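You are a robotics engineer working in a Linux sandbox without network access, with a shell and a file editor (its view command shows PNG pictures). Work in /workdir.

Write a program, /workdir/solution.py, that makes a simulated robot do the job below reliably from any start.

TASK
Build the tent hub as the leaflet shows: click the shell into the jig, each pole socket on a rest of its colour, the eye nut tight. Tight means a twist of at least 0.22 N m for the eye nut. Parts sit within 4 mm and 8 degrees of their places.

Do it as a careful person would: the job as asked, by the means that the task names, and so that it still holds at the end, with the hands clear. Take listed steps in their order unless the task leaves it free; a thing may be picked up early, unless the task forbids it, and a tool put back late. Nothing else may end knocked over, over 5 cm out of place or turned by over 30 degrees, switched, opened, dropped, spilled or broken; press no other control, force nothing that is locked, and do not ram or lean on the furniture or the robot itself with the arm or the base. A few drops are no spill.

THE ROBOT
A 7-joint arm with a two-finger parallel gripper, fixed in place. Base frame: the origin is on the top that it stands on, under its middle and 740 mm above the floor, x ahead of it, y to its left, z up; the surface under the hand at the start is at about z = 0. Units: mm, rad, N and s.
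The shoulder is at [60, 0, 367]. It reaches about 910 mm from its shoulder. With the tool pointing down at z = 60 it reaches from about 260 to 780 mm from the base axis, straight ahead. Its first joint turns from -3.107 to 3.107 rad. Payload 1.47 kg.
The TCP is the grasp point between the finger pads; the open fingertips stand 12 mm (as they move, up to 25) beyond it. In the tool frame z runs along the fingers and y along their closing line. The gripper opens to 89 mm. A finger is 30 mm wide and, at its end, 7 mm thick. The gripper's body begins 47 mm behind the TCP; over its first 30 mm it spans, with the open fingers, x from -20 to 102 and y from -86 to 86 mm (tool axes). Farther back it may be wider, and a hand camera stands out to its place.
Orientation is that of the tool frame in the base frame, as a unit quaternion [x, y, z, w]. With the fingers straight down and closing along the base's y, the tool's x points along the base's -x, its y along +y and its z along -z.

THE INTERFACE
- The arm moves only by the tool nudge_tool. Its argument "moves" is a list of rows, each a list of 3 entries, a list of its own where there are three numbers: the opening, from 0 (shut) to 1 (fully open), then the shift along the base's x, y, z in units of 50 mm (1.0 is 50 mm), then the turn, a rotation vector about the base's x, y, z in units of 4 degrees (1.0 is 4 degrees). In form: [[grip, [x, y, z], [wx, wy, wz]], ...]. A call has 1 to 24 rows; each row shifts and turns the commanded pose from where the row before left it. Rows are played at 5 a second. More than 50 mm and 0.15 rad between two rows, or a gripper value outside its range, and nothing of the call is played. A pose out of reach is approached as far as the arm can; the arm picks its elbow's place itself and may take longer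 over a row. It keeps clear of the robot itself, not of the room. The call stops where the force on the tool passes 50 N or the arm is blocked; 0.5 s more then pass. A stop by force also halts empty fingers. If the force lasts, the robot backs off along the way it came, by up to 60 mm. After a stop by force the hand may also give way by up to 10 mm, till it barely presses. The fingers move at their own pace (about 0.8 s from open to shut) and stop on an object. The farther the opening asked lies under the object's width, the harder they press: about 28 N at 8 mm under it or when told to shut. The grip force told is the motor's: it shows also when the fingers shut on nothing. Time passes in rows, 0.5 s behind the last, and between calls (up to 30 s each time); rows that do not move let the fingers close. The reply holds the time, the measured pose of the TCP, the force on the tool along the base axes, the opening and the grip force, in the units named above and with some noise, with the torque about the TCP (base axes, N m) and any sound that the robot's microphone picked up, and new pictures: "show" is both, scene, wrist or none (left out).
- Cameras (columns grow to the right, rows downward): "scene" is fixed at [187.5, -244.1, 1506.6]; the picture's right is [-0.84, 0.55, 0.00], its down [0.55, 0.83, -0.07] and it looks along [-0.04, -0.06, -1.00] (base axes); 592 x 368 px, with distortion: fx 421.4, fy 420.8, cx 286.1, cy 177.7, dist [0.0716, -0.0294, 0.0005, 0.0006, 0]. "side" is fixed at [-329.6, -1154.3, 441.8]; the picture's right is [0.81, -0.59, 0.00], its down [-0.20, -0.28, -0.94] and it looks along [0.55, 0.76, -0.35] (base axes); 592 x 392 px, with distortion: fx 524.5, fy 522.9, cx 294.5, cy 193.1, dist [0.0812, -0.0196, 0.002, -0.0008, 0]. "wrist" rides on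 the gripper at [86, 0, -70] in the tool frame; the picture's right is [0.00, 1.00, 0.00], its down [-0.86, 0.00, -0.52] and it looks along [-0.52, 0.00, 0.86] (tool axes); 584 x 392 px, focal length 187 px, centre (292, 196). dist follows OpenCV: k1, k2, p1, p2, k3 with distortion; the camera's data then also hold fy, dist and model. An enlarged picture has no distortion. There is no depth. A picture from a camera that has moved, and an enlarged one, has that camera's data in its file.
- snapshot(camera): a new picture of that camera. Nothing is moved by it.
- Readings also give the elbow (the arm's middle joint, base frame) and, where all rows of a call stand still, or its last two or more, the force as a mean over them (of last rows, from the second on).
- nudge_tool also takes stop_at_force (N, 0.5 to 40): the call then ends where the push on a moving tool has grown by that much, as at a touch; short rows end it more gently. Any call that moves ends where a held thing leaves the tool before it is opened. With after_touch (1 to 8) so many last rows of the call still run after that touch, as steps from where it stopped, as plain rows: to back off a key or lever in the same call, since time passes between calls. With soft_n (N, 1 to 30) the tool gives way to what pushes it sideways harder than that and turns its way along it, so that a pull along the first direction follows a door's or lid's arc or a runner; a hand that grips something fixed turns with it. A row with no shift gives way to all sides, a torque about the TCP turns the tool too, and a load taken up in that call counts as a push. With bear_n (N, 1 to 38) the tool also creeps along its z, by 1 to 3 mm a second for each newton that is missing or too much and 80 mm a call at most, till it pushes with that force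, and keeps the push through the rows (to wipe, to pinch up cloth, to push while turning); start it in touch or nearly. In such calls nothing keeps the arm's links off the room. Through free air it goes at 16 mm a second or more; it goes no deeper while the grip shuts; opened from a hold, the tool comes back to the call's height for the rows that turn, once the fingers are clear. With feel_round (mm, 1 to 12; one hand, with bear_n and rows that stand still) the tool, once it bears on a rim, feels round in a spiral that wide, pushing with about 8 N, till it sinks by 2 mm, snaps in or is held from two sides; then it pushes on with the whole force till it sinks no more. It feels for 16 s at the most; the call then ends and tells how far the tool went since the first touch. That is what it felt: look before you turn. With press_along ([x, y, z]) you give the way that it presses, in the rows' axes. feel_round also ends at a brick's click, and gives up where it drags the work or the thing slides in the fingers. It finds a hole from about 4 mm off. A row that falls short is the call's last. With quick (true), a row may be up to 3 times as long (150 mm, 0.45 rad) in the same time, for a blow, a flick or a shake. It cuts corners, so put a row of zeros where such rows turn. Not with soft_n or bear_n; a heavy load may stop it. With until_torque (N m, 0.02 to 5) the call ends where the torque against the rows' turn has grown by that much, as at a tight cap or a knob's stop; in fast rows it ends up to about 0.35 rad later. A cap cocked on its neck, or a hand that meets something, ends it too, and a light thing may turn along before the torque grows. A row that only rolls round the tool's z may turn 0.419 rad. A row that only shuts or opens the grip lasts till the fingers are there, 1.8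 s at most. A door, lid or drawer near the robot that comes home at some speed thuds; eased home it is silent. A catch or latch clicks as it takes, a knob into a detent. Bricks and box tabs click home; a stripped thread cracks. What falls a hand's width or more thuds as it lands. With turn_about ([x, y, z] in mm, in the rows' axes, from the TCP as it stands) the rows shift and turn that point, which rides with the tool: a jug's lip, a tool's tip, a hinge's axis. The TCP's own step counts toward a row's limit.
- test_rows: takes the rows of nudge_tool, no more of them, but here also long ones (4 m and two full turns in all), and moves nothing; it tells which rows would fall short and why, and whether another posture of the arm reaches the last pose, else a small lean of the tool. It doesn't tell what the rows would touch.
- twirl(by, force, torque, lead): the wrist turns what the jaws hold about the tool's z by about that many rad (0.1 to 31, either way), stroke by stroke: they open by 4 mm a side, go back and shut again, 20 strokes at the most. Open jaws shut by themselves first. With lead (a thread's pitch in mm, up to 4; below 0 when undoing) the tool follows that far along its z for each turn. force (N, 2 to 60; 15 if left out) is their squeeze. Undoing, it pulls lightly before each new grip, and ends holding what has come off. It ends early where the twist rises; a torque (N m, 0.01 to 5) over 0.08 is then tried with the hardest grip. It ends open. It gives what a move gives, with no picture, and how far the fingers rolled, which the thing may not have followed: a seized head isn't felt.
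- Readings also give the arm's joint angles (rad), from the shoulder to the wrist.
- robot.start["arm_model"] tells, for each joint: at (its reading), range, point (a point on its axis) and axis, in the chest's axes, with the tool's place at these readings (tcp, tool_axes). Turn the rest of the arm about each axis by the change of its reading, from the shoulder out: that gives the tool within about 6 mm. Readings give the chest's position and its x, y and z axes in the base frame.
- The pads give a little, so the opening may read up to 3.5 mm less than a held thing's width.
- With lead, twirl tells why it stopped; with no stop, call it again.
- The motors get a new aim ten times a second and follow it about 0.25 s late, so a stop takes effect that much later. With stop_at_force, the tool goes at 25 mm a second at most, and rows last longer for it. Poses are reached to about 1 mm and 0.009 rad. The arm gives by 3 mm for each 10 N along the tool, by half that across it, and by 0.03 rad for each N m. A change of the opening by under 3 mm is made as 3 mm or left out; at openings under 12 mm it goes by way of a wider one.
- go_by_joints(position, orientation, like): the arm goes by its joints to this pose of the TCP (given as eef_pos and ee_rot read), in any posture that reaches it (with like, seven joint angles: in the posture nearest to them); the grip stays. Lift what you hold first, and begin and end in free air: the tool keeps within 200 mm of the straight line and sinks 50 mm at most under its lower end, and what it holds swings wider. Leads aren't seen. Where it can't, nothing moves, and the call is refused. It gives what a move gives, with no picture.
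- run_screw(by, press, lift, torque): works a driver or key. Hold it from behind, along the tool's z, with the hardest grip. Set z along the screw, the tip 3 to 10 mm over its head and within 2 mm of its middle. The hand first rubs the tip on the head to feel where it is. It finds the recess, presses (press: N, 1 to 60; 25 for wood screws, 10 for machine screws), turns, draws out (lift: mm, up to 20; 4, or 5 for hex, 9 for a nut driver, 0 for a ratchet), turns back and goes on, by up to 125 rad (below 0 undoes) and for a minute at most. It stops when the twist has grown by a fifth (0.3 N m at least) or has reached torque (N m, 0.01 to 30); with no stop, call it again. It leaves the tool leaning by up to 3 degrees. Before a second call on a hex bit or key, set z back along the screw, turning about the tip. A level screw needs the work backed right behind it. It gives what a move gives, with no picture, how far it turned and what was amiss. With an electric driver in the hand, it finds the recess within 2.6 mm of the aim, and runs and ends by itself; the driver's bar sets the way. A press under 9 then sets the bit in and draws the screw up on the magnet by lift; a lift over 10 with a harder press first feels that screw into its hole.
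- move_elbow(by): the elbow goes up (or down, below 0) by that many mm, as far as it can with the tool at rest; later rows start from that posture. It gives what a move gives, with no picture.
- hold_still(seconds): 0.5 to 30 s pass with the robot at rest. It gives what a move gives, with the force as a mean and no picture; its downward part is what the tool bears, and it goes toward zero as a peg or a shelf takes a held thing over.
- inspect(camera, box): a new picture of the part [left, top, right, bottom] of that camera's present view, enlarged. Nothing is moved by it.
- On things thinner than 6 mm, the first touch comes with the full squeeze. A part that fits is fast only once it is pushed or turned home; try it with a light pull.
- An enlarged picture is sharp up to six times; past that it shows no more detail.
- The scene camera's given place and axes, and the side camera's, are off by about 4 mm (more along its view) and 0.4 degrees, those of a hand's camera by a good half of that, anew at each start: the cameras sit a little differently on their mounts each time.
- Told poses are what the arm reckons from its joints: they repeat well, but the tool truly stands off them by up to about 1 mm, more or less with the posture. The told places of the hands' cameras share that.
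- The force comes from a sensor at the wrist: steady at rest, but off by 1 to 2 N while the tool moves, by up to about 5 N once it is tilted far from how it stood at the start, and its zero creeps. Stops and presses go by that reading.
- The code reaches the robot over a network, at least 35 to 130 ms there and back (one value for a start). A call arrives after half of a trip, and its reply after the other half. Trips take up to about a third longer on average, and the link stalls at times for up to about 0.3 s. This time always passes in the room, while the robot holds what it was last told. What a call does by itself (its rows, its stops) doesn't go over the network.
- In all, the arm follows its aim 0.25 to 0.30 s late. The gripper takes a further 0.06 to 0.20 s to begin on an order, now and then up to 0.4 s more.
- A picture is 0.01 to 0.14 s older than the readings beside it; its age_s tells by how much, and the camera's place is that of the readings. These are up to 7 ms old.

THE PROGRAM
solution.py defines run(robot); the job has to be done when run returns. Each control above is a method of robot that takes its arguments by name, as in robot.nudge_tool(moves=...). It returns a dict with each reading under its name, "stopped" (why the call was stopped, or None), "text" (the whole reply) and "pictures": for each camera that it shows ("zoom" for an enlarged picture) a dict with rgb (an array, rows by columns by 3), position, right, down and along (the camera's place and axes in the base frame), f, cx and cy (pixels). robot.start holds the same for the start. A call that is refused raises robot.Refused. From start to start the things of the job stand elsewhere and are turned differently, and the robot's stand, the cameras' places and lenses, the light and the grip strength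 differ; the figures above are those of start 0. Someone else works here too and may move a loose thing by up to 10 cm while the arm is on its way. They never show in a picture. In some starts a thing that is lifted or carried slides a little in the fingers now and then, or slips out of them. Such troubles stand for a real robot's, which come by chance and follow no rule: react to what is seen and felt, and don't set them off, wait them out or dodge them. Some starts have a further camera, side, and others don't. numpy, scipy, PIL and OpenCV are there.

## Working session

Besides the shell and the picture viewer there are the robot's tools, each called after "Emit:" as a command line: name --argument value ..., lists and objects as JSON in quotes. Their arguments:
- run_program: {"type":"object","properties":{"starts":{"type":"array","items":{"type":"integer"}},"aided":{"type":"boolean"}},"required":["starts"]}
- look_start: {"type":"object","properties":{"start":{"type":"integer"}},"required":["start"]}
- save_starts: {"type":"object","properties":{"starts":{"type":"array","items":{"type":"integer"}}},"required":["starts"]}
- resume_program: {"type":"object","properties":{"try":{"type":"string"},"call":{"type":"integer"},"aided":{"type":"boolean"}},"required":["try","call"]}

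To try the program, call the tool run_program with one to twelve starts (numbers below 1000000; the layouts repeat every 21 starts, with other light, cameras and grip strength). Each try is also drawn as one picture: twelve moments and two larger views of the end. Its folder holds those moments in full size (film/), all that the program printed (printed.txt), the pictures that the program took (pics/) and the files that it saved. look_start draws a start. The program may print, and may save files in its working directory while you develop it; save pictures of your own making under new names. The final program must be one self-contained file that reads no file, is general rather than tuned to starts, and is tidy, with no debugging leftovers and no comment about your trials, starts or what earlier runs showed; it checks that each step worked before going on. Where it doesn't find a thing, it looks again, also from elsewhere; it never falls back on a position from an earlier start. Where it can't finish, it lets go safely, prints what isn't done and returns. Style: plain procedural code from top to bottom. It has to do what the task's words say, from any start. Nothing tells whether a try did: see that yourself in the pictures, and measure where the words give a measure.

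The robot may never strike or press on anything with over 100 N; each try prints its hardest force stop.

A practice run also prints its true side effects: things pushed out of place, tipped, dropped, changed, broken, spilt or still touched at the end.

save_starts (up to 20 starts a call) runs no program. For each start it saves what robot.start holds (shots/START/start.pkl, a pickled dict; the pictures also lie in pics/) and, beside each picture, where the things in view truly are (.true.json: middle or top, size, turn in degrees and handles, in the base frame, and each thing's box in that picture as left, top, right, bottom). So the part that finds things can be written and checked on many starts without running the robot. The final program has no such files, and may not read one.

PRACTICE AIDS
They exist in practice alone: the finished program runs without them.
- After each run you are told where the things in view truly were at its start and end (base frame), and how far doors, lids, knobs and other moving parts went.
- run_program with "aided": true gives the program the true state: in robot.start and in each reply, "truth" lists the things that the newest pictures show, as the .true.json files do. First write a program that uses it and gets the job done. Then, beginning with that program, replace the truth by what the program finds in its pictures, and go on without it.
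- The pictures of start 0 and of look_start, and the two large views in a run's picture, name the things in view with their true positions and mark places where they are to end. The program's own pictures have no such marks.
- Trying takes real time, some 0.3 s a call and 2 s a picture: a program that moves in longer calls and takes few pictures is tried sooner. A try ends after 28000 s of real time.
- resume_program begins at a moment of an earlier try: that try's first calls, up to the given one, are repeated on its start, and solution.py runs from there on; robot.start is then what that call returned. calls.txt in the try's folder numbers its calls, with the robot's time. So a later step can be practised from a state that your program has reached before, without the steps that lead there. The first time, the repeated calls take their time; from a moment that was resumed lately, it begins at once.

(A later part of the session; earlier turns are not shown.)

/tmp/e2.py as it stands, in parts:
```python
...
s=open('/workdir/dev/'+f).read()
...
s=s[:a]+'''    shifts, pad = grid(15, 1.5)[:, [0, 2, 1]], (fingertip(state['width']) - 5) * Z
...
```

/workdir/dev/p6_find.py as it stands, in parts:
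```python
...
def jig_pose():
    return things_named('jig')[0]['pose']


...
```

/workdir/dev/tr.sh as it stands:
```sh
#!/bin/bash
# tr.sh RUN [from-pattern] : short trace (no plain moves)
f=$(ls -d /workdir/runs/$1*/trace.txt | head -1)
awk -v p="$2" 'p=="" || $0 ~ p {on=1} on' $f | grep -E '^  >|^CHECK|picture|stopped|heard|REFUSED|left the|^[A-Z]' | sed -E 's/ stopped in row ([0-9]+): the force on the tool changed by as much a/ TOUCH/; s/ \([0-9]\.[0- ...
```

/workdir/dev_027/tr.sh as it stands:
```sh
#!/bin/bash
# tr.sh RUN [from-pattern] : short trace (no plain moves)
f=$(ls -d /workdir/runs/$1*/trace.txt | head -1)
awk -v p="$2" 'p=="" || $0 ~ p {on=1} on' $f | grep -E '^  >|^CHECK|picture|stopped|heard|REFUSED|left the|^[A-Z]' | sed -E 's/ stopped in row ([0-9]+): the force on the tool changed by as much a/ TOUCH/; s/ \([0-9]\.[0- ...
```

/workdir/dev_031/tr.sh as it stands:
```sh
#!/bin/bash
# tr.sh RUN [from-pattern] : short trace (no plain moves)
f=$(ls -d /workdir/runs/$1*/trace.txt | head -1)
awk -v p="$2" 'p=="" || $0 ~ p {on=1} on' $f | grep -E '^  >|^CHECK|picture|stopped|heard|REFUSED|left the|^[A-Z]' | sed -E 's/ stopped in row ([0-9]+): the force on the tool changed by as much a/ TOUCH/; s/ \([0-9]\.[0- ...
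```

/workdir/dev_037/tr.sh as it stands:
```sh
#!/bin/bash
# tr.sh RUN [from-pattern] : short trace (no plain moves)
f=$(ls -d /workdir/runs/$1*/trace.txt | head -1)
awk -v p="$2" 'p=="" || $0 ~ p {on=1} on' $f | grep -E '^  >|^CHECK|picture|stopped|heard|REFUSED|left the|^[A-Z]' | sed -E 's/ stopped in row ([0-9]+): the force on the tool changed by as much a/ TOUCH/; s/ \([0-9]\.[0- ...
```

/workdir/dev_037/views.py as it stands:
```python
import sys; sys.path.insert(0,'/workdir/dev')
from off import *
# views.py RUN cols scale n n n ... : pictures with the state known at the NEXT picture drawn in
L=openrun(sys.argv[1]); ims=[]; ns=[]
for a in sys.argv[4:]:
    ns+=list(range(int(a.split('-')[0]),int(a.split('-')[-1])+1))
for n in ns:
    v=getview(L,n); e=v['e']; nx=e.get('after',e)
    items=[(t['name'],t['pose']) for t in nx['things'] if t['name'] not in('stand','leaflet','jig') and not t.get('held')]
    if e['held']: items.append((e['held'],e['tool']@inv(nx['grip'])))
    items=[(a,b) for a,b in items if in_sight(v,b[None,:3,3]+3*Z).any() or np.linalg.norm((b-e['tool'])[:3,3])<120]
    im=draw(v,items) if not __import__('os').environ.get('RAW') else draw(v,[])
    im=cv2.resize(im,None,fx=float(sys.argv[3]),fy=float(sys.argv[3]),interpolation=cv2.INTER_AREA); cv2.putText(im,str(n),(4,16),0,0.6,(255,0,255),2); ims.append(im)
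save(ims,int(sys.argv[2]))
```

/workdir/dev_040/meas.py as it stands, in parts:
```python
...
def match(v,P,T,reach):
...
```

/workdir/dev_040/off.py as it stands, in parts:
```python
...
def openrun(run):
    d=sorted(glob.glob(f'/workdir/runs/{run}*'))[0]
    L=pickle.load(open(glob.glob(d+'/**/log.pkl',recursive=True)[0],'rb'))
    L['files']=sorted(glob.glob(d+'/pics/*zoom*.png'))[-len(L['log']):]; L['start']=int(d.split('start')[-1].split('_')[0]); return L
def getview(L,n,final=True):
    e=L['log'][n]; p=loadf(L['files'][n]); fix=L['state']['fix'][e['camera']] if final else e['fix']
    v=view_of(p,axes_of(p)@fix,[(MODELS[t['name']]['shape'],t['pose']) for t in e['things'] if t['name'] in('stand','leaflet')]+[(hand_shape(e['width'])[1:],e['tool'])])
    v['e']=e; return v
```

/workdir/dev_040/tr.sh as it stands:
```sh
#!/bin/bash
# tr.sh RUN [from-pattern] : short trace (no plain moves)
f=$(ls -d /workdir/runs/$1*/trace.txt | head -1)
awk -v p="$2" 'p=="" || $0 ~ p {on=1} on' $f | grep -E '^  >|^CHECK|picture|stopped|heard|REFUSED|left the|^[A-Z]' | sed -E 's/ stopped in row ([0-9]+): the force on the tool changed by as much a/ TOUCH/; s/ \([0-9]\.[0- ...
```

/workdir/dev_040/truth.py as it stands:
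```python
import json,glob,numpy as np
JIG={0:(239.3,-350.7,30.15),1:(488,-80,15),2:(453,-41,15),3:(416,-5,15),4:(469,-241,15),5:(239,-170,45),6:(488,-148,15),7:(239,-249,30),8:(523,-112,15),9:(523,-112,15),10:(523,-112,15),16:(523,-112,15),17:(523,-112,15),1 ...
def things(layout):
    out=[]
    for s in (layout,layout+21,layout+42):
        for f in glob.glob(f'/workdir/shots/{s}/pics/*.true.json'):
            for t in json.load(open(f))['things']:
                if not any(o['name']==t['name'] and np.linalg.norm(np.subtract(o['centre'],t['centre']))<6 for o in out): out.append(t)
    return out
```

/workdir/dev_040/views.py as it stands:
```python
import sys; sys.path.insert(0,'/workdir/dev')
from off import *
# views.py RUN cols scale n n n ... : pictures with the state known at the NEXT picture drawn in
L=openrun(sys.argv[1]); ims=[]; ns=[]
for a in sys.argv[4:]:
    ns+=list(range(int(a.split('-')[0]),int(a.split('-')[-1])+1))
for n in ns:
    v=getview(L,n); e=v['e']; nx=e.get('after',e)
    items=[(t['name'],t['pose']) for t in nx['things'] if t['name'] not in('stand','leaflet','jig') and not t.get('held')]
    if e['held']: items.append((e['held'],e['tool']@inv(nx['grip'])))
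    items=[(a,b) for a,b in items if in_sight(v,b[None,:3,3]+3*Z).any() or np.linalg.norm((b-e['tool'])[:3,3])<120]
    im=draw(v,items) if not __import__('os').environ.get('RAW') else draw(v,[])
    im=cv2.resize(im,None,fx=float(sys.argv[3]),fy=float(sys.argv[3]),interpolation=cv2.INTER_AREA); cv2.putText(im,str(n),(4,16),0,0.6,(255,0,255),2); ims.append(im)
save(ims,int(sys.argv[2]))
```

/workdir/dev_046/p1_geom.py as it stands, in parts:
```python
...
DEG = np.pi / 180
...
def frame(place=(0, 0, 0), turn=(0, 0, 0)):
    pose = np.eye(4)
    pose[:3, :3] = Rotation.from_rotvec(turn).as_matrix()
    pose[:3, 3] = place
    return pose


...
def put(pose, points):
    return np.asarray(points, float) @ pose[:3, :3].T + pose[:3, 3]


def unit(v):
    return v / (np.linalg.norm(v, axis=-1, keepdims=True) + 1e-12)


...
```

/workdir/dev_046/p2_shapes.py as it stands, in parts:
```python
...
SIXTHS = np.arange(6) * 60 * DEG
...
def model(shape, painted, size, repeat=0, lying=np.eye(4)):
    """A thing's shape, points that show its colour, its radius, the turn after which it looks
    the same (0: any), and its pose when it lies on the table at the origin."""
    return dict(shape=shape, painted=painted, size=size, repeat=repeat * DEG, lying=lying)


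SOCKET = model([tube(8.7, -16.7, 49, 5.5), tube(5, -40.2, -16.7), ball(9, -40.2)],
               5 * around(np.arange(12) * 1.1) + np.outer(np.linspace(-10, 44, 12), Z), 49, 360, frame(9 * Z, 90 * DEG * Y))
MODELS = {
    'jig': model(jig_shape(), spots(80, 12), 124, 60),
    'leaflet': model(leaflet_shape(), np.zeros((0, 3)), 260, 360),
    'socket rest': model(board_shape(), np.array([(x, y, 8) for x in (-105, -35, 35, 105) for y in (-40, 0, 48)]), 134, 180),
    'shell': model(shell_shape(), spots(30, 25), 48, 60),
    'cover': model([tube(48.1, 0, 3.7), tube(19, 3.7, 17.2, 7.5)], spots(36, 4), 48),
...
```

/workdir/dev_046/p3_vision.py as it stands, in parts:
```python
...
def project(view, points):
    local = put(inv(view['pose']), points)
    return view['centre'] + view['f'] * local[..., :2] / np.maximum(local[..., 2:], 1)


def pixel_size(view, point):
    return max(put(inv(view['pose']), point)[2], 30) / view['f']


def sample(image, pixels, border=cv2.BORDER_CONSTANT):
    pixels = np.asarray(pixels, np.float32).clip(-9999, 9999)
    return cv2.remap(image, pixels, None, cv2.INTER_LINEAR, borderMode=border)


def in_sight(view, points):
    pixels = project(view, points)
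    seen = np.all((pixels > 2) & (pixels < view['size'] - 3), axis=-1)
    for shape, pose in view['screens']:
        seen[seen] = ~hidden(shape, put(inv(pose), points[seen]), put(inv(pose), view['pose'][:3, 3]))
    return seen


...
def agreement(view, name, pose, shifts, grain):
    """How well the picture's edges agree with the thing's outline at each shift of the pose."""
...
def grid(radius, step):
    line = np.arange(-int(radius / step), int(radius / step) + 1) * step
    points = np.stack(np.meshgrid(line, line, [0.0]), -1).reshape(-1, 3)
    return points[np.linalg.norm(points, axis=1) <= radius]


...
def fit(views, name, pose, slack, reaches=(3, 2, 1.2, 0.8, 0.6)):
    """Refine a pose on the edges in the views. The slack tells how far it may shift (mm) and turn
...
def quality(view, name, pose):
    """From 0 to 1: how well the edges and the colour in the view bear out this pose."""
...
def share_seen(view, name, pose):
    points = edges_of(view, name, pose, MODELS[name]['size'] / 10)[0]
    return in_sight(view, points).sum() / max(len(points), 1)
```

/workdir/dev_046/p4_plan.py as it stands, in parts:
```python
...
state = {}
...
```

```bash
cd /workdir; W=190 dev/tr.sh 047_start80 'CHECKPOINT handle blue' | sed -n '1,/CHECKPOINT handle washer/p' | grep -vE 'plan_pick' | cut -c1-170; sed -n '/CHECKPOINT handle red socket call 10/,/^121/p' runs/047_start77/trace.txt | cut -c1-170 | tail -28
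```

```text
CHECKPOINT handle blue socket call 133
[p40]   > refit blue socket q 0.45 [191.4 283.8   9. ] tilt 89.8 yaw -105.0 moved [ 1.   0.6 -0. ]
  > pick blue socket seat True
[p41]   > examine_held blue socket True [ 4.9 -0.  18.3] change [-0. -0.  0.] turn [0.  0.  0.1] q [0.29 0.46 0.37 0.4 ]
147 nudge 13 {'stop_at_force': 4} t254 [470.5 -60.4  44.8] F [-0.4, 0.8, 0.6] T -0.01 w 17.9 27.8  stopped in row 13: the force on the tool changed by as much  
  > set_down left 0.7 part [473.7 -64.5  26.7] tilt 88.4 yaw 135.3 target [473.4 -64.5  26. ] tilt 88.5 yaw 135.4
[p42]   > in_place blue socket True q 0.39 off [-0.  -0.7  0. ] turn [-0.  -0.   0.6]
CHECKPOINT handle blue socket call 150
[p43]   > refit blue socket q 0.54 [481.  95.   9.] tilt 89.9 yaw 10.0 moved [-0.3 -0.3 -0. ]
  > refit blue socket q 0.23 [379.1 -88.9   8.9] tilt 89.9 yaw 55.0 moved [-0.4  0.6  0. ]
  > pick blue socket seat True
[p44]   > examine_held blue socket True [-4.9 -0.  18.5] change [ 0.1 -0.   0. ] turn [-0.  -0.1 -0. ] q [0.37 0.62 0.43 0.5 ]
165 nudge 13 {'stop_at_force': 4} t283 [ 576.8 -165.1   45.2] F [-0.4, 0.5, 0.7] T -0.02 w 17.9 28.1  stopped in row 13: the force on the tool changed by as much  
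  > set_down left 1.0 part [ 572.4 -161.7   27. ] tilt 88.4 yaw -44.4 target [ 571.7 -161.3   26. ] tilt 88.5 yaw -44.6
[p45]   > in_place blue socket True q 0.54 off [-0.5 -0.5 -0. ] turn [-0.3 -0.3  0.1]
CHECKPOINT handle blue socket call 168
[p46]   > refit blue socket q 0.52 [378.4  16.4  17. ] tilt 89.8 yaw 64.6 moved [-0.3 -0.5 -0. ]
  > refit socket rest q 0.36 [289.5  63.3  -0. ] tilt 0.0 yaw -24.7 moved [-1.9 -0.9  0. ]
  > pick blue socket seat True
[p47]   > examine_held blue socket True [-9.8 -0.  18.4] change [ 0.1 -0.   0. ] turn [-0.  -0.1  0.1] q [0.37 0.63 0.41 0.52]
185 nudge 13 {'stop_at_force': 4} t316 [599.7 -91.6  44.5] F [0.0, 0.5, 0.0] T -0.01 w 17.9 28.1  stopped in row 13: the force on the tool changed by as much  
  > set_down left 0.4 part [589.4 -94.7  26.4] tilt 88.5 yaw 15.2 target [589.1 -94.6  26. ] tilt 88.5 yaw 15.4
[p48]   > in_place blue socket True q 0.51 off [ 0.6 -0.8 -0. ] turn [ 0.1 -0.5 -0.1]
CHECKPOINT handle blue socket call 188
[p49]   > refit blue socket q 0.48 [378.  -89.1   8.9] tilt 89.9 yaw 59.2 moved [-1.5  0.4 -0. ]
  > refit washer q 0.47 [ 388.7 -333.    -0.1] tilt 0.3 yaw 1.3 moved [-0.1  2.  -0. ]
  > refit eye nut q 0.39 [ 376.1 -257.8   15. ] tilt 76.0 yaw 64.5 moved [ 0.4  0.6 -0. ]
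  > pick blue socket seat True
[p50]   > examine_held blue socket True [ 6.9  0.  22.6] change [-0.   0.  -0.1] turn [ 0. -0.  0.] q [0.29 0.63 0.47 0.44]
205 nudge 13 {'stop_at_force': 4} t346 [542.4 -37.9  48.7] F [0.2, 0.7, -1.4] T -0.02 w 17.9 27.6  stopped in row 13: the force on the tool changed by as much  
  > set_down left 0.5 part [540.  -45.8  26.5] tilt 88.6 yaw 75.6 target [539.9 -46.1  26. ] tilt 88.5 yaw 75.4
[p51]   > in_place blue socket True q 0.53 off [-0.  -0.1 -0. ] turn [ 0.7 -0.2  0.4]
[p52]   > in_place red socket True q 0.46 off [-0.7 -1.2  0. ] turn [-0.1  0.4 -0. ]
[p53]   > in_place red socket True q 0.50 off [-0.3 -0.7  0. ] turn [-0.3  0.1 -0.3]
[p54]   > in_place blue socket True q 0.51 off [-0.8 -0.2  0. ] turn [ 0.3 -0.1  0.9]
[p55]   > in_place blue socket True q 0.50 off [-0.6 -0.   0. ] turn [ 0.1 -0.2  0.3]
[p56]   > in_place blue socket True q 0.52 off [-0.6  0.2  0. ] turn [-0.2 -0.2  0.2]
[p57]   > in_place blue socket True q 0.47 off [ 1.7 -2.4 -0. ] turn [0.1 0.1 1.4]
CHECKPOINT handle cover call 216
[p58]   > refit cover q 0.58 [ 821.9 -236.5    0. ] tilt 0.2 yaw 0.0 moved [ 0.8 -0.6  0. ]
  > pick cover seat True
[p59]   > examine_held cover True [-16.8   0.   30.6] change [0. 0. 0.] turn [-0.  0. -0.] q [0.43 0.58 0.5  0.56]
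231 nudge 21 {'stop_at_force': 4} t379 [ 523.  -112.6   71.1] F [-0.5, 0.9, -0.1] T -0.04 w 37.4 28.0  stopped in row 21: the force on the tool changed by as much  
  > set_down left 0.1 part [ 522.  -112.9   36.3] tilt 0.0 yaw 0.5 target [ 522.5 -112.9   36.2] tilt 0.0 yaw 0.4
[p60]   > in_place cover True q 0.60 off [-1.  -0.5 -0.1] turn [-0.1  0.1  0. ]
[p61]   > in_place cover True q 0.62 off [-0.8 -0.6 -0. ] turn [-0.1  0.1 -0. ]
CHECKPOINT handle washer call 237
CHECKPOINT handle red socket call 108
  > plan_pick red socket seat cost 5.6 [252.1 -49.9  30.7] tilt 10.0 yaw -124.9 op 29.8 (1.0s)
109 go_by   t200 [252.5 -48.8  88.6] F [-0.2, -0.3, -0.1] T -0.01 w 25.9 0.1 [-0.63 -0.12  0.42  3.05  0.32  0.38  1.65]  
110 nudge 1  t202 [252.5 -48.8  88.6] F [-0.2, -0.3, -0.2] T -0.01 w 30.1 0.0   mean force: [-0.19, -0.33, -0.15]
111 picture 34 wrist zoom 2.0
  > refit red socket q 0.60 [245.6 -52.    9. ] tilt 90.0 yaw 55.0 moved [-0.6 -0.2 -0. ] (0.3s)
  > refit socket rest q 0.47 [176.8 119.7  -0. ] tilt 0.0 yaw -50.5 moved [-0.2 -0.5 -0. ] (0.5s)
  > plan_pick red socket seat cost 4.2 [251.6 -50.1  30.7] tilt 10.0 yaw -125.0 op 29.8 (0.9s)
112 nudge 1  t204 [252.5 -48.8  88.6] F [-0.2, -0.3, -0.2] T -0.01 w 30.1 0.0   
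113 nudge 4 {'stop_at_force': 6} t206 [252.1 -49.4  50.7] F [-0.2, -0.3, 0.0] T 0.0 w 30.1 0.0   
114 nudge 9 {'stop_at_force': 4} t209 [251.3 -49.4  31.2] F [-0.2, -0.2, -0.1] T -0.01 w 30.1 0.0   
115 nudge 1  t210 [251.2 -49.4  31.2] F [-0.2, -0.3, 0.1] T -0.01 w 18.5 27.8   mean force: [-0.23, -0.23, 0.05]
116 nudge 4  t211 [251.2 -48.9  65.6] F [-0.1, -0.2, -0.7] T -0.01 w 18.5 28.1   
  > pick red socket seat True (2.9s)
117 go_by   t214 [343.4 -59.8  91.2] F [-0.2, -0.2, -0.1] T 0.0 w 0.0 22.9 [-0.42  0.05  0.19  2.88 -0.29  0.22  0.52] the held thing left the tool; the commanded pose is
118 nudge 1  t215 [343.2 -59.7  91.1] F [-0.1, -0.1, 0.0] T 0.0 w 0.0 23.4   mean force: [-0.15, -0.16, -0.02] | heard: thud, thud
119 go_by   t218 [372.7 -68.5 220.7] F [-0.2, -0.3, -0.1] T -0.02 w 0.0 22.8 [-0.24 -0.26  0.03  2.62  0.    0.9  -1.75]  heard: thud
120 nudge 1  t220 [373.  -68.4 220.6] F [-0.2, -0.2, -0.1] T -0.01 w 88.9 0.0   mean force: [-0.22, -0.25, -0.06]
121 picture 35 wrist zoom 2.1
```

View /workdir/runs/047_start80/film.png

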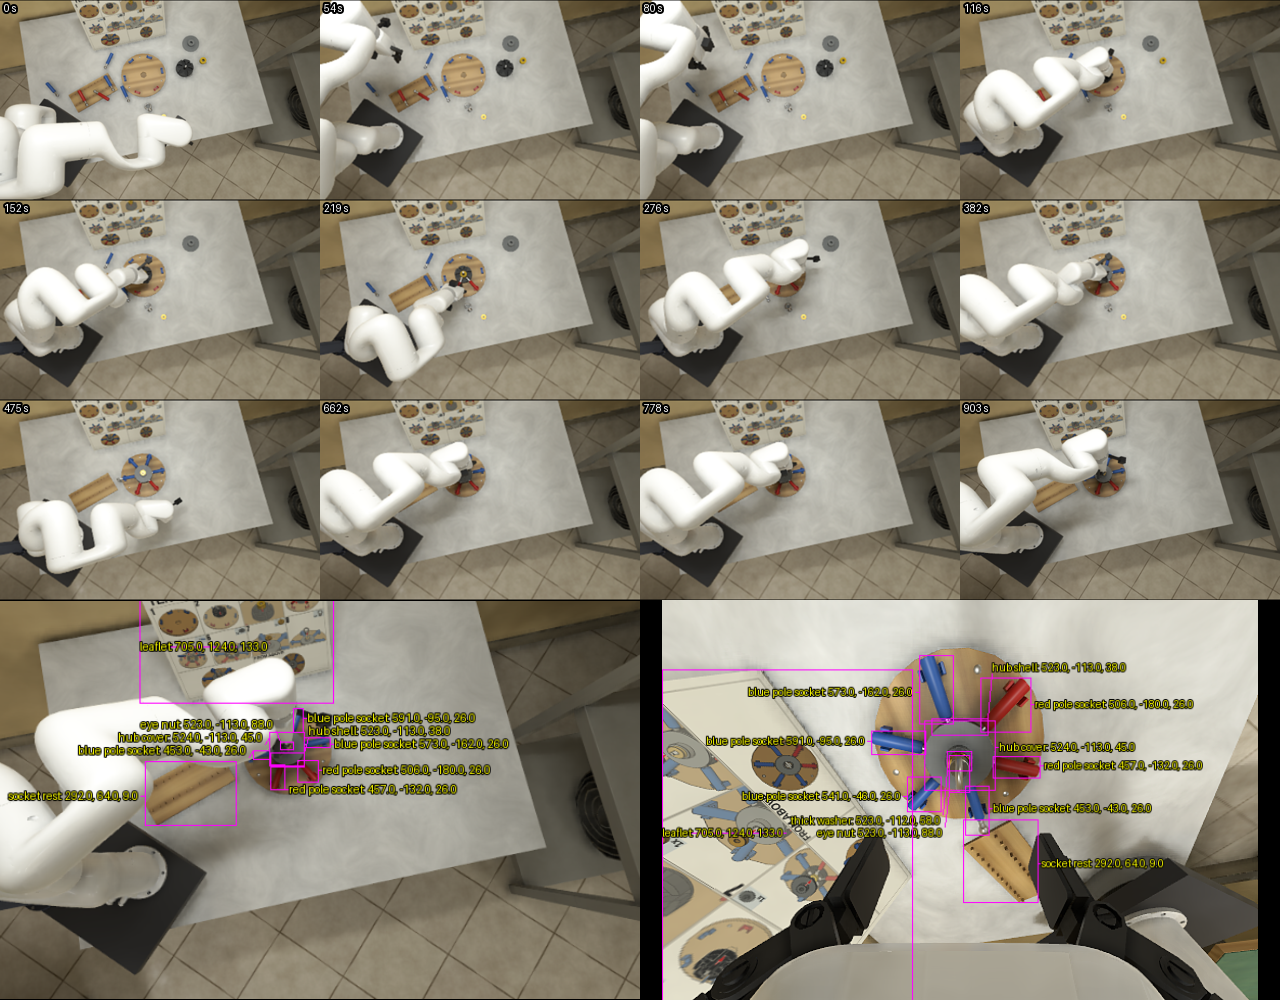

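```bash
cd /workdir; grep -n 'adopt' runs/047_start80/trace.txt | cut -c1-330 | head; grep -n 'picture' runs/047_start80/trace.txt | sed -n '8,30p' | tr '\n' ';'; python3 dev/views.py 047_start80 2 1 40-42 57-57; sed -n '/socket/p' dev/p2_shapes.py
```

```text
20:  > adopt blue socket [379.5 -89.5   8.9] tilt 89.9 yaw 59.1 | red socket [235.1  85.4  17. ] tilt 89.7 yaw 64.7 | red socket [302.5  16.9  17. ] tilt 89.8 yaw -88.6 best left: [(-0.04, 'eye nut', array([ 358., -227.,   15.])), (-0.13, 'eye nut', array([106., -85.,  15.]))] (0.0s)
22:  > adopt blue socket [379.8  16.3  17. ] tilt 89.8 yaw 64.5 | blue socket [481.3  95.3   9. ] tilt 89.9 yaw 10.0 | blue socket [190.5 283.3   9. ] tilt 89.8 yaw -104.6 best left: [(-0.01, 'eye nut', array([ 366., -249.,   15.])), (-0.04, 'eye nut', array([ 358., -227.,   15.]))] (0.0s)
24:  > adopt  best left: [(-0.01, 'eye nut', array([ 366., -249.,   15.])), (-0.04, 'eye nut', array([ 358., -227.,   15.]))] (0.0s)
26:  > adopt  best left: [(-0.01, 'eye nut', array([ 366., -249.,   15.])), (-0.04, 'eye nut', array([ 358., -227.,   15.]))] (0.0s)
29:  > adopt washer [ 388.9 -335.    -0.1] tilt 0.3 yaw -0.1 | eye nut [ 375.7 -258.4   15. ] tilt 76.0 yaw 60.4 best left: [(-0.26, 'shell', array([221., 211.,  -0.])), (-0.27, 'shell', array([225., 179.,   0.]))] (0.0s)
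31:  > adopt  best left: [(-0.26, 'shell', array([221., 211.,  -0.])), (-0.27, 'shell', array([225., 179.,   0.]))] (0.0s)
34:  > adopt  best left: [(-0.01, 'shell', array([ 676., -284.,   -0.])), (-0.17, 'cover', array([ 676., -284.,    0.]))] (0.0s)
36:  > adopt buffer ring [ 771.5 -346.6   -0.1] tilt 0.4 yaw -0.0 | cover [ 821.1 -235.9    0. ] tilt 0.2 yaw 0.0 best left: [(-0.01, 'shell', array([ 676., -284.,   -0.])), (-0.02, 'shell', array([ 676., -284.,   -0.]))] (0.0s)
38:  > adopt  best left: [(-0.01, 'shell', array([ 676., -284.,   -0.])), (-0.02, 'shell', array([ 676., -284.,   -0.]))] (0.0s)
40:  > adopt  best left: [(-0.01, 'shell', array([ 676., -284.,   -0.])), (-0.02, 'shell', array([ 676., -284.,   -0.]))] (0.0s)
15:15 picture 7 wrist zoom 1.2;18:17 picture 8 wrist zoom 1.0;19:18 picture 9 wrist zoom 3.0;21:19 picture 10 wrist zoom 2.2;23:20 picture 11 wrist zoom 3.4;25:21 picture 12 wrist zoom 2.5;28:23 picture 13 wrist zoom 2.9;30:24 picture 14 wrist zoom 2.5;33:26 picture 15 wrist zoom 2.9;35:27 picture 16 wrist zoom 2.8;37:28 picture 17 wrist zoom 2.7;39:29 picture 18 wrist zoom 2.6;42:31 picture 19 scene zoom 3.3;44:32 picture 20 scene zoom 3.4;46:33 picture 21 scene zoom 3.3;48:34 picture 22 scene zoom 3.4;50:35 picture 23 scene zoom 3.3;52:36 picture 24 scene zoom 3.4;55:38 picture 25 scene zoom 3.3;57:39 picture 26 scene zoom 3.4;59:40 picture 27 scene zoom 3.4;69:44 picture 28 wrist zoom 2.2;79:51 picture 29 wrist zoom 2.6;    'socket rest': model(board_shape(), np.array([(x, y, 8) for x in (-105, -35, 35, 105) for y in (-40, 0, 48)]), 134, 180),
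    'red socket': SOCKET,
    'blue socket': SOCKET,
```

View /workdir/pics/a.png

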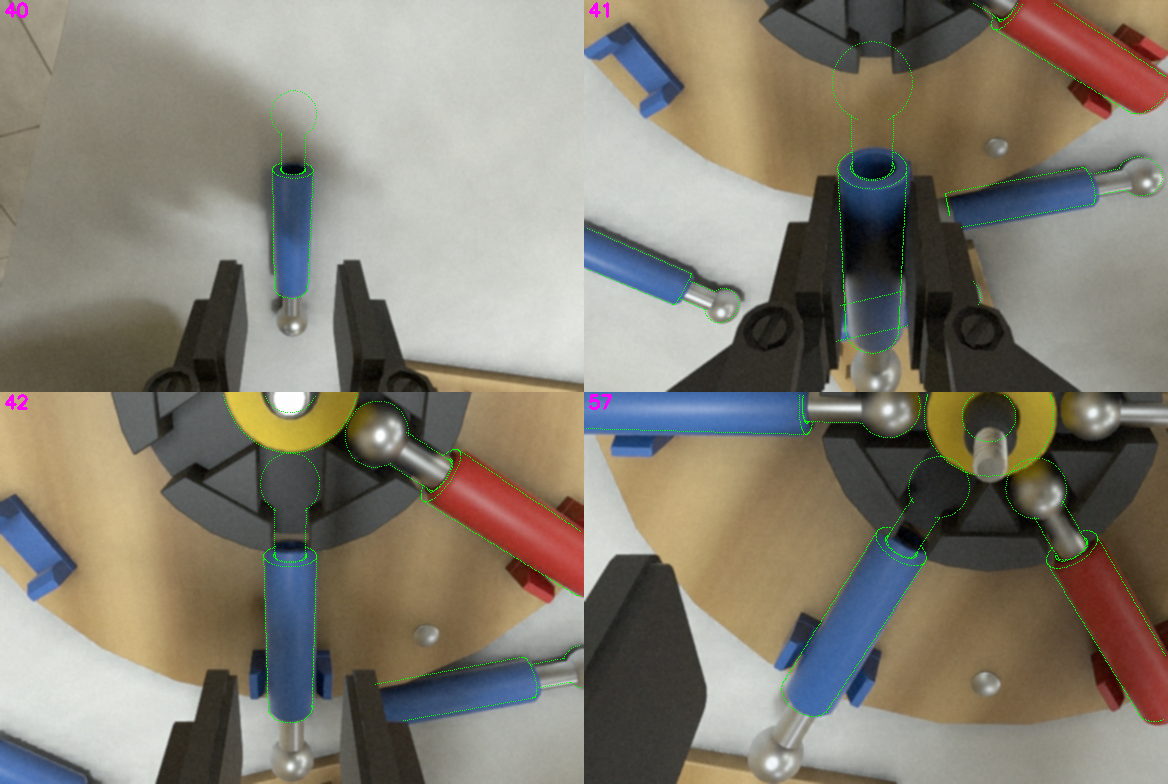

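```bash
cd /workdir/dev; cat p2_shapes.py | sed -n '1,97p'; grep -n 'def outline' -A32 p1_geom.py
```

```text
# ---------------------------------------------------------------- the things of the job

SIXTHS = np.arange(6) * 60 * DEG


def jig_shape():
    rim = 124 * around((np.arange(24) + 0.5) * 15 * DEG)
    shape = [block(np.vstack([rim, rim + 12 * Z]))]
    recess = 17.9 * around((np.arange(7) + 0.5) * 60 * DEG) + 12 * Z
    shape[0]['lines'] += [recess[i:i + 2] for i in range(6)]
    prong = [(15.4, 16.3), (9.8, 16.3), (9.8, 24), (12.4, 28.4), (15.4, 28.4)]
    for angle in SIXTHS:
        turn = frame(turn=angle * Z)
        shape.append(box((98.3, 110.2), (-15.4, 15.4), (12, 16.3), turn))
        shape += [block(put(turn, [(x, side * y, z) for x in (98.3, 110.2) for y, z in prong])) for side in (-1, 1)]
    return shape


def shell_shape():
    shape = [tube(17, 0, 10), tube(47.6, 10, 14), tube(6.9, 14, 49.5), tube(4, 49.5, 65.5)]
    for angle in SIXTHS + 30 * DEG:
        shape.append(prism([(35.9, 14), (43.8, 18.5), (47.2, 6.6)], (14, 32), angle))
        shape.append(prism([(19.8, 0), (35.6, 9.1)], (14, 29.2), angle))
    return shape


def leaflet_shape():
    """The leaning panel with its round drawings, its prop, and the wall behind it."""
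    lean = frame(2 * Z, -29.7 * DEG * X)
    panel = box((-210.5, 210.5), (0, 3), (0, 304), lean)
    panel['lines'] = [line for line in panel['lines'] if put(inv(lean), line)[:, 1].max() < 1]
    panel['ovals'] = [(put(lean, [x, 0, z]), wide * X, high * lean[:3, 2]) for x, z, wide, high in (
        (-151, 228, 45.5, 32.5), (-50.5, 219.5, 42.5, 30), (-50.5, 235, 16, 14), (50.5, 211, 27.5, 23),
        (151, 219.5, 42.5, 30), (-151.5, 127, 35.5, 25), (-101.5, 50, 51, 36.5), (101, 47.5, 34.5, 34.5))]
    return [panel, solid([(x, y, z) for x in (-210, 210) for y, z in ((8, 0), (193, 0), (150, 255))]),
            solid(list(product((-500, 500), (200, 300), (0, 700))))]


def board_shape():
    pegs = [box((x - 1.5, x + 1.5), (y - 3, y + 3), (8, 17))
            for y in (-17, 39) for nest in np.arange(-2.5, 3) * 41 for x in (nest - 11.2, nest + 11.2)]
    return [box((-122, 122), (-56, 56), (0, 8))] + pegs


def spots(radius, z):
    return radius * around(np.arange(12) * 30 * DEG + 0.2) + z * Z


def model(shape, painted, size, repeat=0, lying=np.eye(4)):
    """A thing's shape, points that show its colour, its radius, the turn after which it looks
    the same (0: any), and its pose when it lies on the table at the origin."""
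    return dict(shape=shape, painted=painted, size=size, repeat=repeat * DEG, lying=lying)


SOCKET = model([tube(8.7, -16.7, 49, 5.5), tube(5, -40.2, -16.7), ball(9, -40.2)],
               5 * around(np.arange(12) * 1.1) + np.outer(np.linspace(-10, 44, 12), Z), 49, 360, frame(9 * Z, 90 * DEG * Y))
MODELS = {
    'jig': model(jig_shape(), spots(80, 12), 124, 60),
    'leaflet': model(leaflet_shape(), np.zeros((0, 3)), 260, 360),
    'socket rest': model(board_shape(), np.array([(x, y, 8) for x in (-105, -35, 35, 105) for y in (-40, 0, 48)]), 134, 180),
    'shell': model(shell_shape(), spots(30, 25), 48, 60),
    'cover': model([tube(48.1, 0, 3.7), tube(19, 3.7, 17.2, 7.5)], spots(36, 4), 48),
    'buffer ring': model([tube(18, 0, 16.3, 7.5)], spots(13, 16), 18),
    'red socket': SOCKET,
    'blue socket': SOCKET,
    'washer': model([tube(14.9, 0, 7.7, 4.5)], spots(10, 8), 15),
    'eye nut': model([tube(12, 0, 15), hoop(15.4, 4, 32)], spots(15.4, 0)[:, [0, 2, 1]] + 32 * Z, 27, 360,
                     frame([0, 25, 15], 104 * DEG * X)),
    'stand': model([box((-141, 137), (-130, 222), (68, 101)), tube(110, 0, 68), box((-10, 125), (-65, 65), (101, 400)),
                    box((-140, -60), (130, 210), (101, 1200))], np.zeros((0, 3)), 260),
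}


def corners_of(name):
    return np.vstack([np.vstack([s['corners'], s['corners'].mean(0)]) for s in MODELS[name]['shape']])


def fingertip(width):
    """How far the fingertips stand beyond the TCP at this opening."""
    return np.sqrt(55 ** 2 - (width / 2 - 9) ** 2) - 29.7


def hand_shape(width):
    """The camera, the body, its plug, the flange, and three pieces for each finger."""
    tip, inner = fingertip(width), width / 2
    shape = [box((75, 108), (-14, 14), (-103, -66)),
             block([(s * x, t * y, z) for s in (-1, 1) for t in (-1, 1) for x, y, z in ((22, 52, -43), (39, 47, -150))]),
             box((-59, -30), (-16, 16), (-128, -84)), box((-42, 42), (-50, 50), (-200, -150))]
    for side in (-1, 1):
        shape += [box((-15.5, 15.5), (side * inner, side * (inner + 7)), (tip - 46, tip)),
                  box((-10, 10), (side * (inner + 7), side * (inner + 13)), (tip - 56, tip - 12)),
                  block([(x, side * y, z) for x in (-10, 10) for y, z in (
                      (inner + 8, tip - 41), (inner + 18, tip - 43), (inner + 50, tip - 75), (inner + 5, tip - 70),
                      (50, -100))])]
    return shape
113:def outline(shape, eye, step):
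114-    """Points and directions along the edges and contours that the eye sees, in the shape's axes."""
115-    points, ways = [], []
116-
117-    def line(a, b):
118-        count = int(np.linalg.norm(b - a) / step)
119-        points.append(a + np.outer((np.arange(count) + 0.5) / max(count, 1), b - a))
120-        ways.append(np.tile(unit(b - a), (count, 1)))
121-
122-    def circle(radius, u, v):
123-        angles = np.linspace(0, 2 * np.pi, max(8, int(2 * np.pi * radius / step)), endpoint=False)[:, None]
124-        return radius * (np.cos(angles) * u + np.sin(angles) * v), np.cos(angles) * v - np.sin(angles) * u
125-
126-    for s in shape:
127-        for a, b in s.get('lines', []):
128-            line(a, b)
129-        for radius, z in s.get('rims', []):
130-            rim, way = circle(radius, X, Y)
131-            points.append(rim + z * Z)
132-            ways.append(way)
133-        for centre, u, v in s.get('ovals', []):
134-            rim, way = circle(np.linalg.norm(u), unit(u), v / np.linalg.norm(u))
135-            points.append(rim + centre)
136-            ways.append(unit(way))
137-        if 'side' in s and np.hypot(*eye[:2]) > 1.5 * s['side'][0]:
138-            radius, low, high = s['side']
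139-            for sign in (-1, 1):
140-                foot = radius * around(heading(eye) + sign * np.arccos(radius / np.hypot(*eye[:2])))
141-                line(foot + low * Z, foot + high * Z)
142-        if 'ball' in s:
143-            radius, z = s['ball']
144-            sight = unit(eye - z * Z)
145-            u = unit(np.cross(sight, Z))
```

```bash
cd /workdir/dev; cat > t_ends.py <<'E'
import sys,re,os; sys.path.insert(0,'/workdir/dev')
from off import *
from multiprocessing import Pool
MODELS['ball']=model(SOCKET['shape'][1:], np.zeros((0,3)), 20)
FLIP=frame(32.3*Z,np.pi*X)
def endq(v,pose):
    v=dict(v); v['screens']=v['screens']+[(SOCKET['shape'][:1],pose)]
    pose=pose.copy()
    return round(quality(v,'ball',pose),2), round(share_seen(v,'ball',pose),2)
def job(d):
    run=os.path.basename(d); out=[]
    try: L=openrun(run)
    except Exception as ex: return []
    state.clear(); state.update(L['state'])
    n=None; prev=''
    for l in open(d+'/trace.txt'):
        m=re.match(r'\d+ picture (\d+)',l)
        if m: n=int(m[1])
        m=re.match(r'  > refit (\w+ socket) q ([\d.]+) \[(.*?)\]',l)
        if m and ' picture ' in prev and float(m[2])>0.28:
            v=getview(L,n); xyz=np.array(m[3].split(),float)
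            pose=min((t['pose'] for t in v['e']['after']['things'] if t['name']==m[1]),key=lambda p:np.linalg.norm(p[:3,3]-xyz))
            qf=fit([v],m[1],pose@FLIP,[5,5,.05,.002,.002,.3],(5,3,2,1.2,.8))[1]
            out.append(('ex',run,n,float(m[2]),round(qf,2),*endq(v,pose),*endq(v,pose@FLIP)))
        m=re.match(r'  > in_place (\w+ socket) \w+ q ([\d.]+)',l)
        if m:
            v=getview(L,n); mid=np.array(v['size'])/2
            seats=[jig_pose() @ frame(turn=a * Z) @ frame([69, 0, 26], 91.5 * DEG * Y) for a,c in zip(SIXTHS,state['rests']) if c==m[1]]
            seat=min(seats,key=lambda s:np.linalg.norm(project(v,s[:3,3])-mid))
            v['screens']+=[(MODELS[t['name']]['shape'],t['pose']) for t in v['e']['things'] if t['seated'] and np.linalg.norm((t['pose']-seat)[:3,3])>10]
            v['edges only']=True
            pose,q=fit([v],m[1],seat,[3,3,.2,.01,.01,.05],(4,3,2,1.2,.8))
            out.append(('in',run,n,round(q,2),round(quality(v,m[1],pose@FLIP),2),*endq(v,pose),*endq(v,pose@FLIP)))
        prev=l
    return out
ds=sorted(glob.glob('/workdir/runs/04[07]_*'))
with Pool(2) as p: R=sum(p.map(job,ds),[])
pickle.dump(R,open('/tmp/ends.pkl','wb'))
for kind in ('ex','in'):
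    r=[x for x in R if x[0]==kind]; print(kind,len(r))
    print(' by own end'); 
    for x in sorted(r,key=lambda x:x[5])[:12]: print('  ',*x[1:])
    print(' by other end'); 
    for x in sorted(r,key=lambda x:-x[7])[:8]: print('  ',*x[1:])
    print(' by whole'); 
    for x in sorted(r,key=lambda x:x[3]-x[4])[:8]: print('  ',*x[1:])
E
OMP_NUM_THREADS=1 python3 t_ends.py
```

```text
ex 158
 by own end
   047_start8 57 0.45 0.41 0.17 1.0 0.02 0.61
   047_start80 40 0.45 0.5 0.24 1.0 0.29 0.61
   040_start67 44 0.41 0.35 0.26 1.0 0.09 0.65
   047_start73 30 0.53 0.46 0.28 1.0 0.05 0.65
   047_start82 37 0.5 0.48 0.29 0.65 0.26 0.85
   047_start8 50 0.57 0.53 0.3 0.65 0.18 0.89
   040_start69 40 0.49 0.42 0.31 1.0 0.04 0.61
   047_start8 53 0.53 0.45 0.31 0.57 0.19 1.0
   047_start8 67 0.5 0.46 0.32 0.61 0.18 0.89
   040_start67 35 0.51 0.44 0.33 1.0 0.09 0.61
   040_start69 43 0.51 0.48 0.33 0.65 0.21 0.85
   047_start73 23 0.56 0.54 0.33 0.65 0.25 0.81
 by other end
   047_start80 49 0.48 0.45 0.49 0.46 0.38 0.72
   040_start63 45 0.59 0.51 0.54 0.5 0.29 0.77
   047_start80 40 0.45 0.5 0.24 1.0 0.29 0.61
   047_start82 32 0.63 0.52 0.66 0.35 0.29 1.0
   047_start82 43 0.51 0.5 0.36 0.65 0.28 0.85
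   040_start65 39 0.52 0.49 0.36 0.57 0.27 0.81
   047_start74 28 0.56 0.53 0.45 0.65 0.27 0.85
   047_start80 37 0.53 0.48 0.54 0.57 0.27 0.77
 by whole
   047_start77 103 0.41 0.49 0.37 1.0 0.03 0.61
   047_start80 40 0.45 0.5 0.24 1.0 0.29 0.61
   047_start82 43 0.51 0.5 0.36 0.65 0.28 0.85
   047_start73 23 0.56 0.54 0.33 0.65 0.25 0.81
   047_start82 37 0.5 0.48 0.29 0.65 0.26 0.85
   040_start63 42 0.49 0.46 0.56 0.65 0.23 0.89
   047_start8 54 0.49 0.46 0.35 0.61 0.2 0.94
   047_start80 49 0.48 0.45 0.49 0.46 0.38 0.72
in 266
 by own end
   047_start80 42 0.39 0.38 0.27 0.98 0.23 0.61
   047_start80 55 0.5 0.47 0.36 0.78 0.09 0.41
   047_start73 53 0.5 0.47 0.37 0.78 0.08 0.44
   047_start75 52 0.5 0.47 0.37 0.89 0.09 0.44
   040_start67 46 0.42 0.36 0.38 1.0 0.1 0.44
   047_start75 51 0.52 0.48 0.38 0.76 0.09 0.44
   047_start78 55 0.49 0.44 0.38 0.88 0.07 0.56
   047_start81 51 0.48 0.42 0.38 0.85 0.1 0.61
   040_start57 57 0.49 0.44 0.39 0.84 0.05 0.56
   040_start68 49 0.51 0.47 0.39 0.85 0.07 0.44
   047_start80 56 0.52 0.48 0.39 0.78 0.1 0.44
   040_start63 53 0.53 0.5 0.4 0.78 0.11 0.41
 by other end
   040_start63 26 0.49 0.43 0.51 0.48 0.3 0.55
   040_start65 38 0.52 0.45 0.52 0.5 0.3 0.55
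   047_start75 41 0.52 0.46 0.55 0.5 0.3 0.55
   040_start64 36 0.56 0.52 0.47 0.54 0.29 0.55
   040_start64 39 0.52 0.46 0.52 0.48 0.29 0.55
   040_start66 50 0.57 0.53 0.43 0.5 0.29 0.53
   040_start67 23 0.59 0.56 0.43 0.54 0.29 0.55
   040_start68 39 0.54 0.5 0.4 0.5 0.29 0.55
 by whole
   040_start67 51 0.54 0.53 0.4 0.76 0.1 0.28
   047_start80 42 0.39 0.38 0.27 0.98 0.23 0.61
   040_start67 23 0.59 0.56 0.43 0.54 0.29 0.55
   047_start81 52 0.57 0.54 0.44 0.72 0.09 0.31
   040_start63 53 0.53 0.5 0.4 0.78 0.11 0.41
   040_start66 59 0.54 0.51 0.43 0.8 0.08 0.33
   047_start73 53 0.5 0.47 0.37 0.78 0.08 0.44
   047_start75 52 0.5 0.47 0.37 0.89 0.09 0.44
```

```bash
cd /workdir/dev; python3 - <<'E'
s=open('t_ends.py').read()
a=s.index('def endq'); b=s.index('def job')
s=s[:a]+'''MODELS['ball']=model(SOCKET['shape'][2:], np.zeros((0,3)), 20)
def endq(v,pose):
    a=agreement(v,'ball',pose,grid(2,0.7),0.7).max()
    pts=put(pose,-40.2*Z)+grid(7,1)@v['pose'][:3,:3].T
    t=sample(v['tone'],project(v,pts)[None])[0]
    return round(float(a),2), round(float(t.std(0).mean()),3)
'''+s[b:]
s=s.replace("    print(' by whole'); \n    for x in sorted(r,key=lambda x:x[3]-x[4])[:8]","    print(' by difference'); \n    for x in sorted(r,key=lambda x:x[5]-x[7])[:8]: print('  ',*x[1:])\n    print(' by std difference'); \n    for x in sorted(r,key=lambda x:x[6]-x[8])[:8]")
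open('t_ends2.py','w').write(s)
E
OMP_NUM_THREADS=1 python3 t_ends2.py
```

```text
ex 158
 by own end
   047_start80 40 0.45 0.5 -0.02 0.047 0.42 0.099
   047_start73 23 0.56 0.54 0.04 0.082 0.01 0.034
   047_start8 67 0.5 0.46 0.04 0.059 0.12 0.0
   047_start8 57 0.45 0.41 0.05 0.008 0.07 0.0
   047_start82 37 0.5 0.48 0.08 0.075 0.01 0.011
   047_start8 54 0.49 0.46 0.09 0.064 0.12 0.0
   047_start74 28 0.56 0.53 0.1 0.047 0.05 0.024
   047_start75 39 0.53 0.45 0.11 0.078 0.0 0.016
   047_start8 66 0.55 0.47 0.13 0.062 -0.03 0.114
   047_start82 43 0.51 0.5 0.14 0.066 0.03 0.035
   040_start65 30 0.53 0.49 0.15 0.062 0.02 0.005
   047_start8 50 0.57 0.53 0.16 0.052 0.0 0.0
 by other end
   047_start80 40 0.45 0.5 -0.02 0.047 0.42 0.099
   047_start80 49 0.48 0.45 0.45 0.109 0.35 0.278
   047_start82 29 0.49 0.41 0.22 0.078 0.21 0.011
   047_start77 103 0.41 0.49 0.63 0.075 0.2 0.004
   047_start75 42 0.52 0.43 0.43 0.101 0.19 0.027
   040_start58 31 0.49 0.45 0.33 0.101 0.13 0.014
   040_start58 34 0.52 0.44 0.34 0.11 0.13 0.02
   040_start63 42 0.49 0.46 0.32 0.111 0.13 0.016
 by difference
   047_start80 40 0.45 0.5 -0.02 0.047 0.42 0.099
   047_start8 67 0.5 0.46 0.04 0.059 0.12 0.0
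   047_start8 54 0.49 0.46 0.09 0.064 0.12 0.0
   047_start8 57 0.45 0.41 0.05 0.008 0.07 0.0
   047_start82 29 0.49 0.41 0.22 0.078 0.21 0.011
   047_start73 23 0.56 0.54 0.04 0.082 0.01 0.034
   047_start74 28 0.56 0.53 0.1 0.047 0.05 0.024
   047_start82 37 0.5 0.48 0.08 0.075 0.01 0.011
 by std difference
   047_start81 40 0.59 0.49 0.54 0.129 0.02 0.354
   047_start80 49 0.48 0.45 0.45 0.109 0.35 0.278
   040_start55 24 0.6 0.52 0.67 0.121 -0.01 0.261
   040_start70 23 0.56 0.5 0.5 0.121 0.08 0.244
   040_start63 45 0.59 0.51 0.43 0.112 0.01 0.235
   047_start80 37 0.53 0.48 0.47 0.124 0.04 0.238
   040_start72 26 0.6 0.46 0.43 0.047 -0.05 0.156
   040_start66 34 0.58 0.46 0.5 0.053 -0.05 0.153
in 266
 by own end
   040_start63 47 0.6 0.52 0.13 0.174 0.1 0.093
   047_start80 51 0.53 0.47 0.18 0.186 0.06 0.057
   040_start68 36 0.55 0.51 0.2 0.17 0.04 0.082
   047_start79 37 0.54 0.48 0.22 0.16 0.05 0.151
   047_start81 42 0.59 0.5 0.22 0.188 0.03 0.041
   040_start55 26 0.59 0.48 0.23 0.185 0.1 0.169
   047_start81 30 0.54 0.47 0.23 0.177 0.06 0.154
   047_start81 33 0.56 0.5 0.23 0.175 0.1 0.156
   040_start57 50 0.6 0.5 0.24 0.167 0.08 0.078
   040_start70 34 0.58 0.52 0.24 0.169 0.03 0.06
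   047_start76 24 0.56 0.49 0.24 0.183 0.04 0.054
   047_start78 37 0.56 0.48 0.24 0.172 0.03 0.055
 by other end
   040_start67 49 0.5 0.44 0.54 0.121 0.24 0.006
   047_start76 36 0.49 0.36 0.63 0.142 0.24 0.008
   040_start55 35 0.46 0.33 0.61 0.151 0.18 0.008
   047_start75 32 0.4 0.32 0.54 0.167 0.18 0.093
   040_start65 32 0.54 0.48 0.28 0.161 0.15 0.219
   047_start81 54 0.51 0.46 0.69 0.149 0.15 0.007
   047_start83 46 0.54 0.41 0.62 0.137 0.15 0.005
   047_start80 42 0.39 0.38 0.4 0.018 0.13 0.078
 by difference
   040_start63 47 0.6 0.52 0.13 0.174 0.1 0.093
   047_start80 51 0.53 0.47 0.18 0.186 0.06 0.057
   040_start55 26 0.59 0.48 0.23 0.185 0.1 0.169
   047_start81 33 0.56 0.5 0.23 0.175 0.1 0.156
   040_start65 32 0.54 0.48 0.28 0.161 0.15 0.219
   047_start78 49 0.58 0.5 0.24 0.174 0.1 0.109
   040_start70 25 0.57 0.48 0.25 0.176 0.11 0.0
   047_start76 27 0.56 0.49 0.25 0.179 0.1 0.0
 by std difference
   047_start8 72 0.5 0.45 0.55 0.12 0.0 0.477
   047_start8 74 0.53 0.48 0.56 0.137 0.0 0.474
   047_start8 71 0.51 0.4 0.61 0.156 0.0 0.48
   040_start66 56 0.5 0.42 0.55 0.162 0.0 0.469
   047_start80 56 0.52 0.48 0.51 0.154 0.01 0.442
   047_start80 55 0.5 0.47 0.45 0.152 0.01 0.439
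   047_start81 53 0.5 0.42 0.53 0.155 0.0 0.439
   047_start75 51 0.52 0.48 0.52 0.152 0.01 0.434
```

```bash
cd /workdir/dev; python3 - <<'E'
s=open('t_ends.py').read()
a=s.index('def endq'); b=s.index('def job')
s=s[:a]+'''MODELS['ball']=model(SOCKET['shape'][2:], np.zeros((0,3)), 20)
def endq(v,pose):
    c=put(pose,-40.2*Z); s=unit(v['pose'][:3,3]-c); u=unit(np.cross(s,pose[:3,2]))
    pts=c+9*s+grid(6.5,0.7)@np.array([u,np.cross(s,u),s])
    px=project(v,pts); k=pixel_size(v,c)
    g=v['tone'].mean(2); d=cv2.GaussianBlur(g,(0,0),0.7/k)-cv2.GaussianBlur(g,(0,0),3/k)
    v=dict(v); v['screens']=v['screens']+[(SOCKET['shape'][:1],pose)]
    return round(float(np.sqrt(np.mean(sample(d,px[None])**2))),3), round(float(in_sight(v,pts).mean()),2)
'''+s[b:s.index("for kind in")]+'''
for kind in ('ex','in'):
    r=[x for x in R if x[0]==kind]; print(kind,len(r))
    print(' by own end'); 
    for x in sorted(r,key=lambda x:x[5])[:14]: print('  ',*x[1:])
    print('own seen',np.percentile([x[6] for x in r],[0,2,5,10,25,50]),'other seen',np.percentile([x[8] for x in r],[0,2,5,10,25,50]))
    print('other',np.percentile([x[7] for x in r if x[8]>.7],[10,25,50,60,70,80,90,100]))
'''
open('t_ends3.py','w').write(s)
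E
OMP_NUM_THREADS=1 python3 t_ends3.py
```

```text
ex 158
 by own end
   047_start80 40 0.45 0.5 0.004 1.0 0.062 1.0
   047_start8 57 0.45 0.41 0.005 1.0 0.002 1.0
   040_start57 52 0.57 0.47 0.028 1.0 0.002 1.0
   047_start74 28 0.56 0.53 0.03 1.0 0.007 0.96
   047_start8 67 0.5 0.46 0.03 1.0 0.003 1.0
   040_start64 34 0.58 0.53 0.032 1.0 0.003 1.0
   047_start8 50 0.57 0.53 0.033 1.0 0.0 1.0
   047_start8 63 0.56 0.42 0.033 1.0 0.04 1.0
   040_start65 33 0.61 0.45 0.034 1.0 0.063 1.0
   047_start8 54 0.49 0.46 0.035 1.0 0.003 1.0
   040_start55 27 0.59 0.5 0.036 1.0 0.002 0.98
   040_start72 26 0.6 0.46 0.036 1.0 0.053 1.0
   047_start8 66 0.55 0.47 0.037 1.0 0.034 1.0
   040_start69 43 0.51 0.48 0.038 1.0 0.001 1.0
own seen [0.59 0.82 0.99 1.   1.   1.  ] other seen [0.   0.63 0.78 0.84 0.98 1.  ]
other [0.   0.   0.   0.01 0.01 0.02 0.03 0.06]
in 266
 by own end
   047_start80 42 0.39 0.38 0.016 1.0 0.058 1.0
   047_start80 57 0.47 0.41 0.037 0.94 0.049 1.0
   040_start68 42 0.49 0.37 0.071 1.0 0.005 1.0
   040_start64 52 0.52 0.37 0.073 0.65 0.035 0.96
   040_start68 33 0.57 0.43 0.073 0.7 0.032 1.0
   040_start68 45 0.45 0.34 0.073 1.0 0.004 1.0
   040_start55 39 0.49 0.37 0.076 1.0 0.004 1.0
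   040_start57 55 0.49 0.38 0.078 0.98 0.003 1.0
   040_start63 44 0.52 0.47 0.078 0.99 0.006 0.1
   040_start57 47 0.57 0.5 0.079 0.99 0.005 0.02
   040_start57 60 0.54 0.44 0.079 1.0 0.086 0.44
   040_start68 46 0.59 0.46 0.08 0.96 0.002 1.0
   040_start68 50 0.52 0.42 0.08 1.0 0.002 0.67
   047_start74 47 0.49 0.38 0.081 1.0 0.054 1.0
own seen [0.05 0.88 0.95 0.96 0.99 1.  ] other seen [0.   0.   0.01 0.02 0.05 0.6 ]
other [0.   0.   0.01 0.01 0.03 0.05 0.06 0.07]
```

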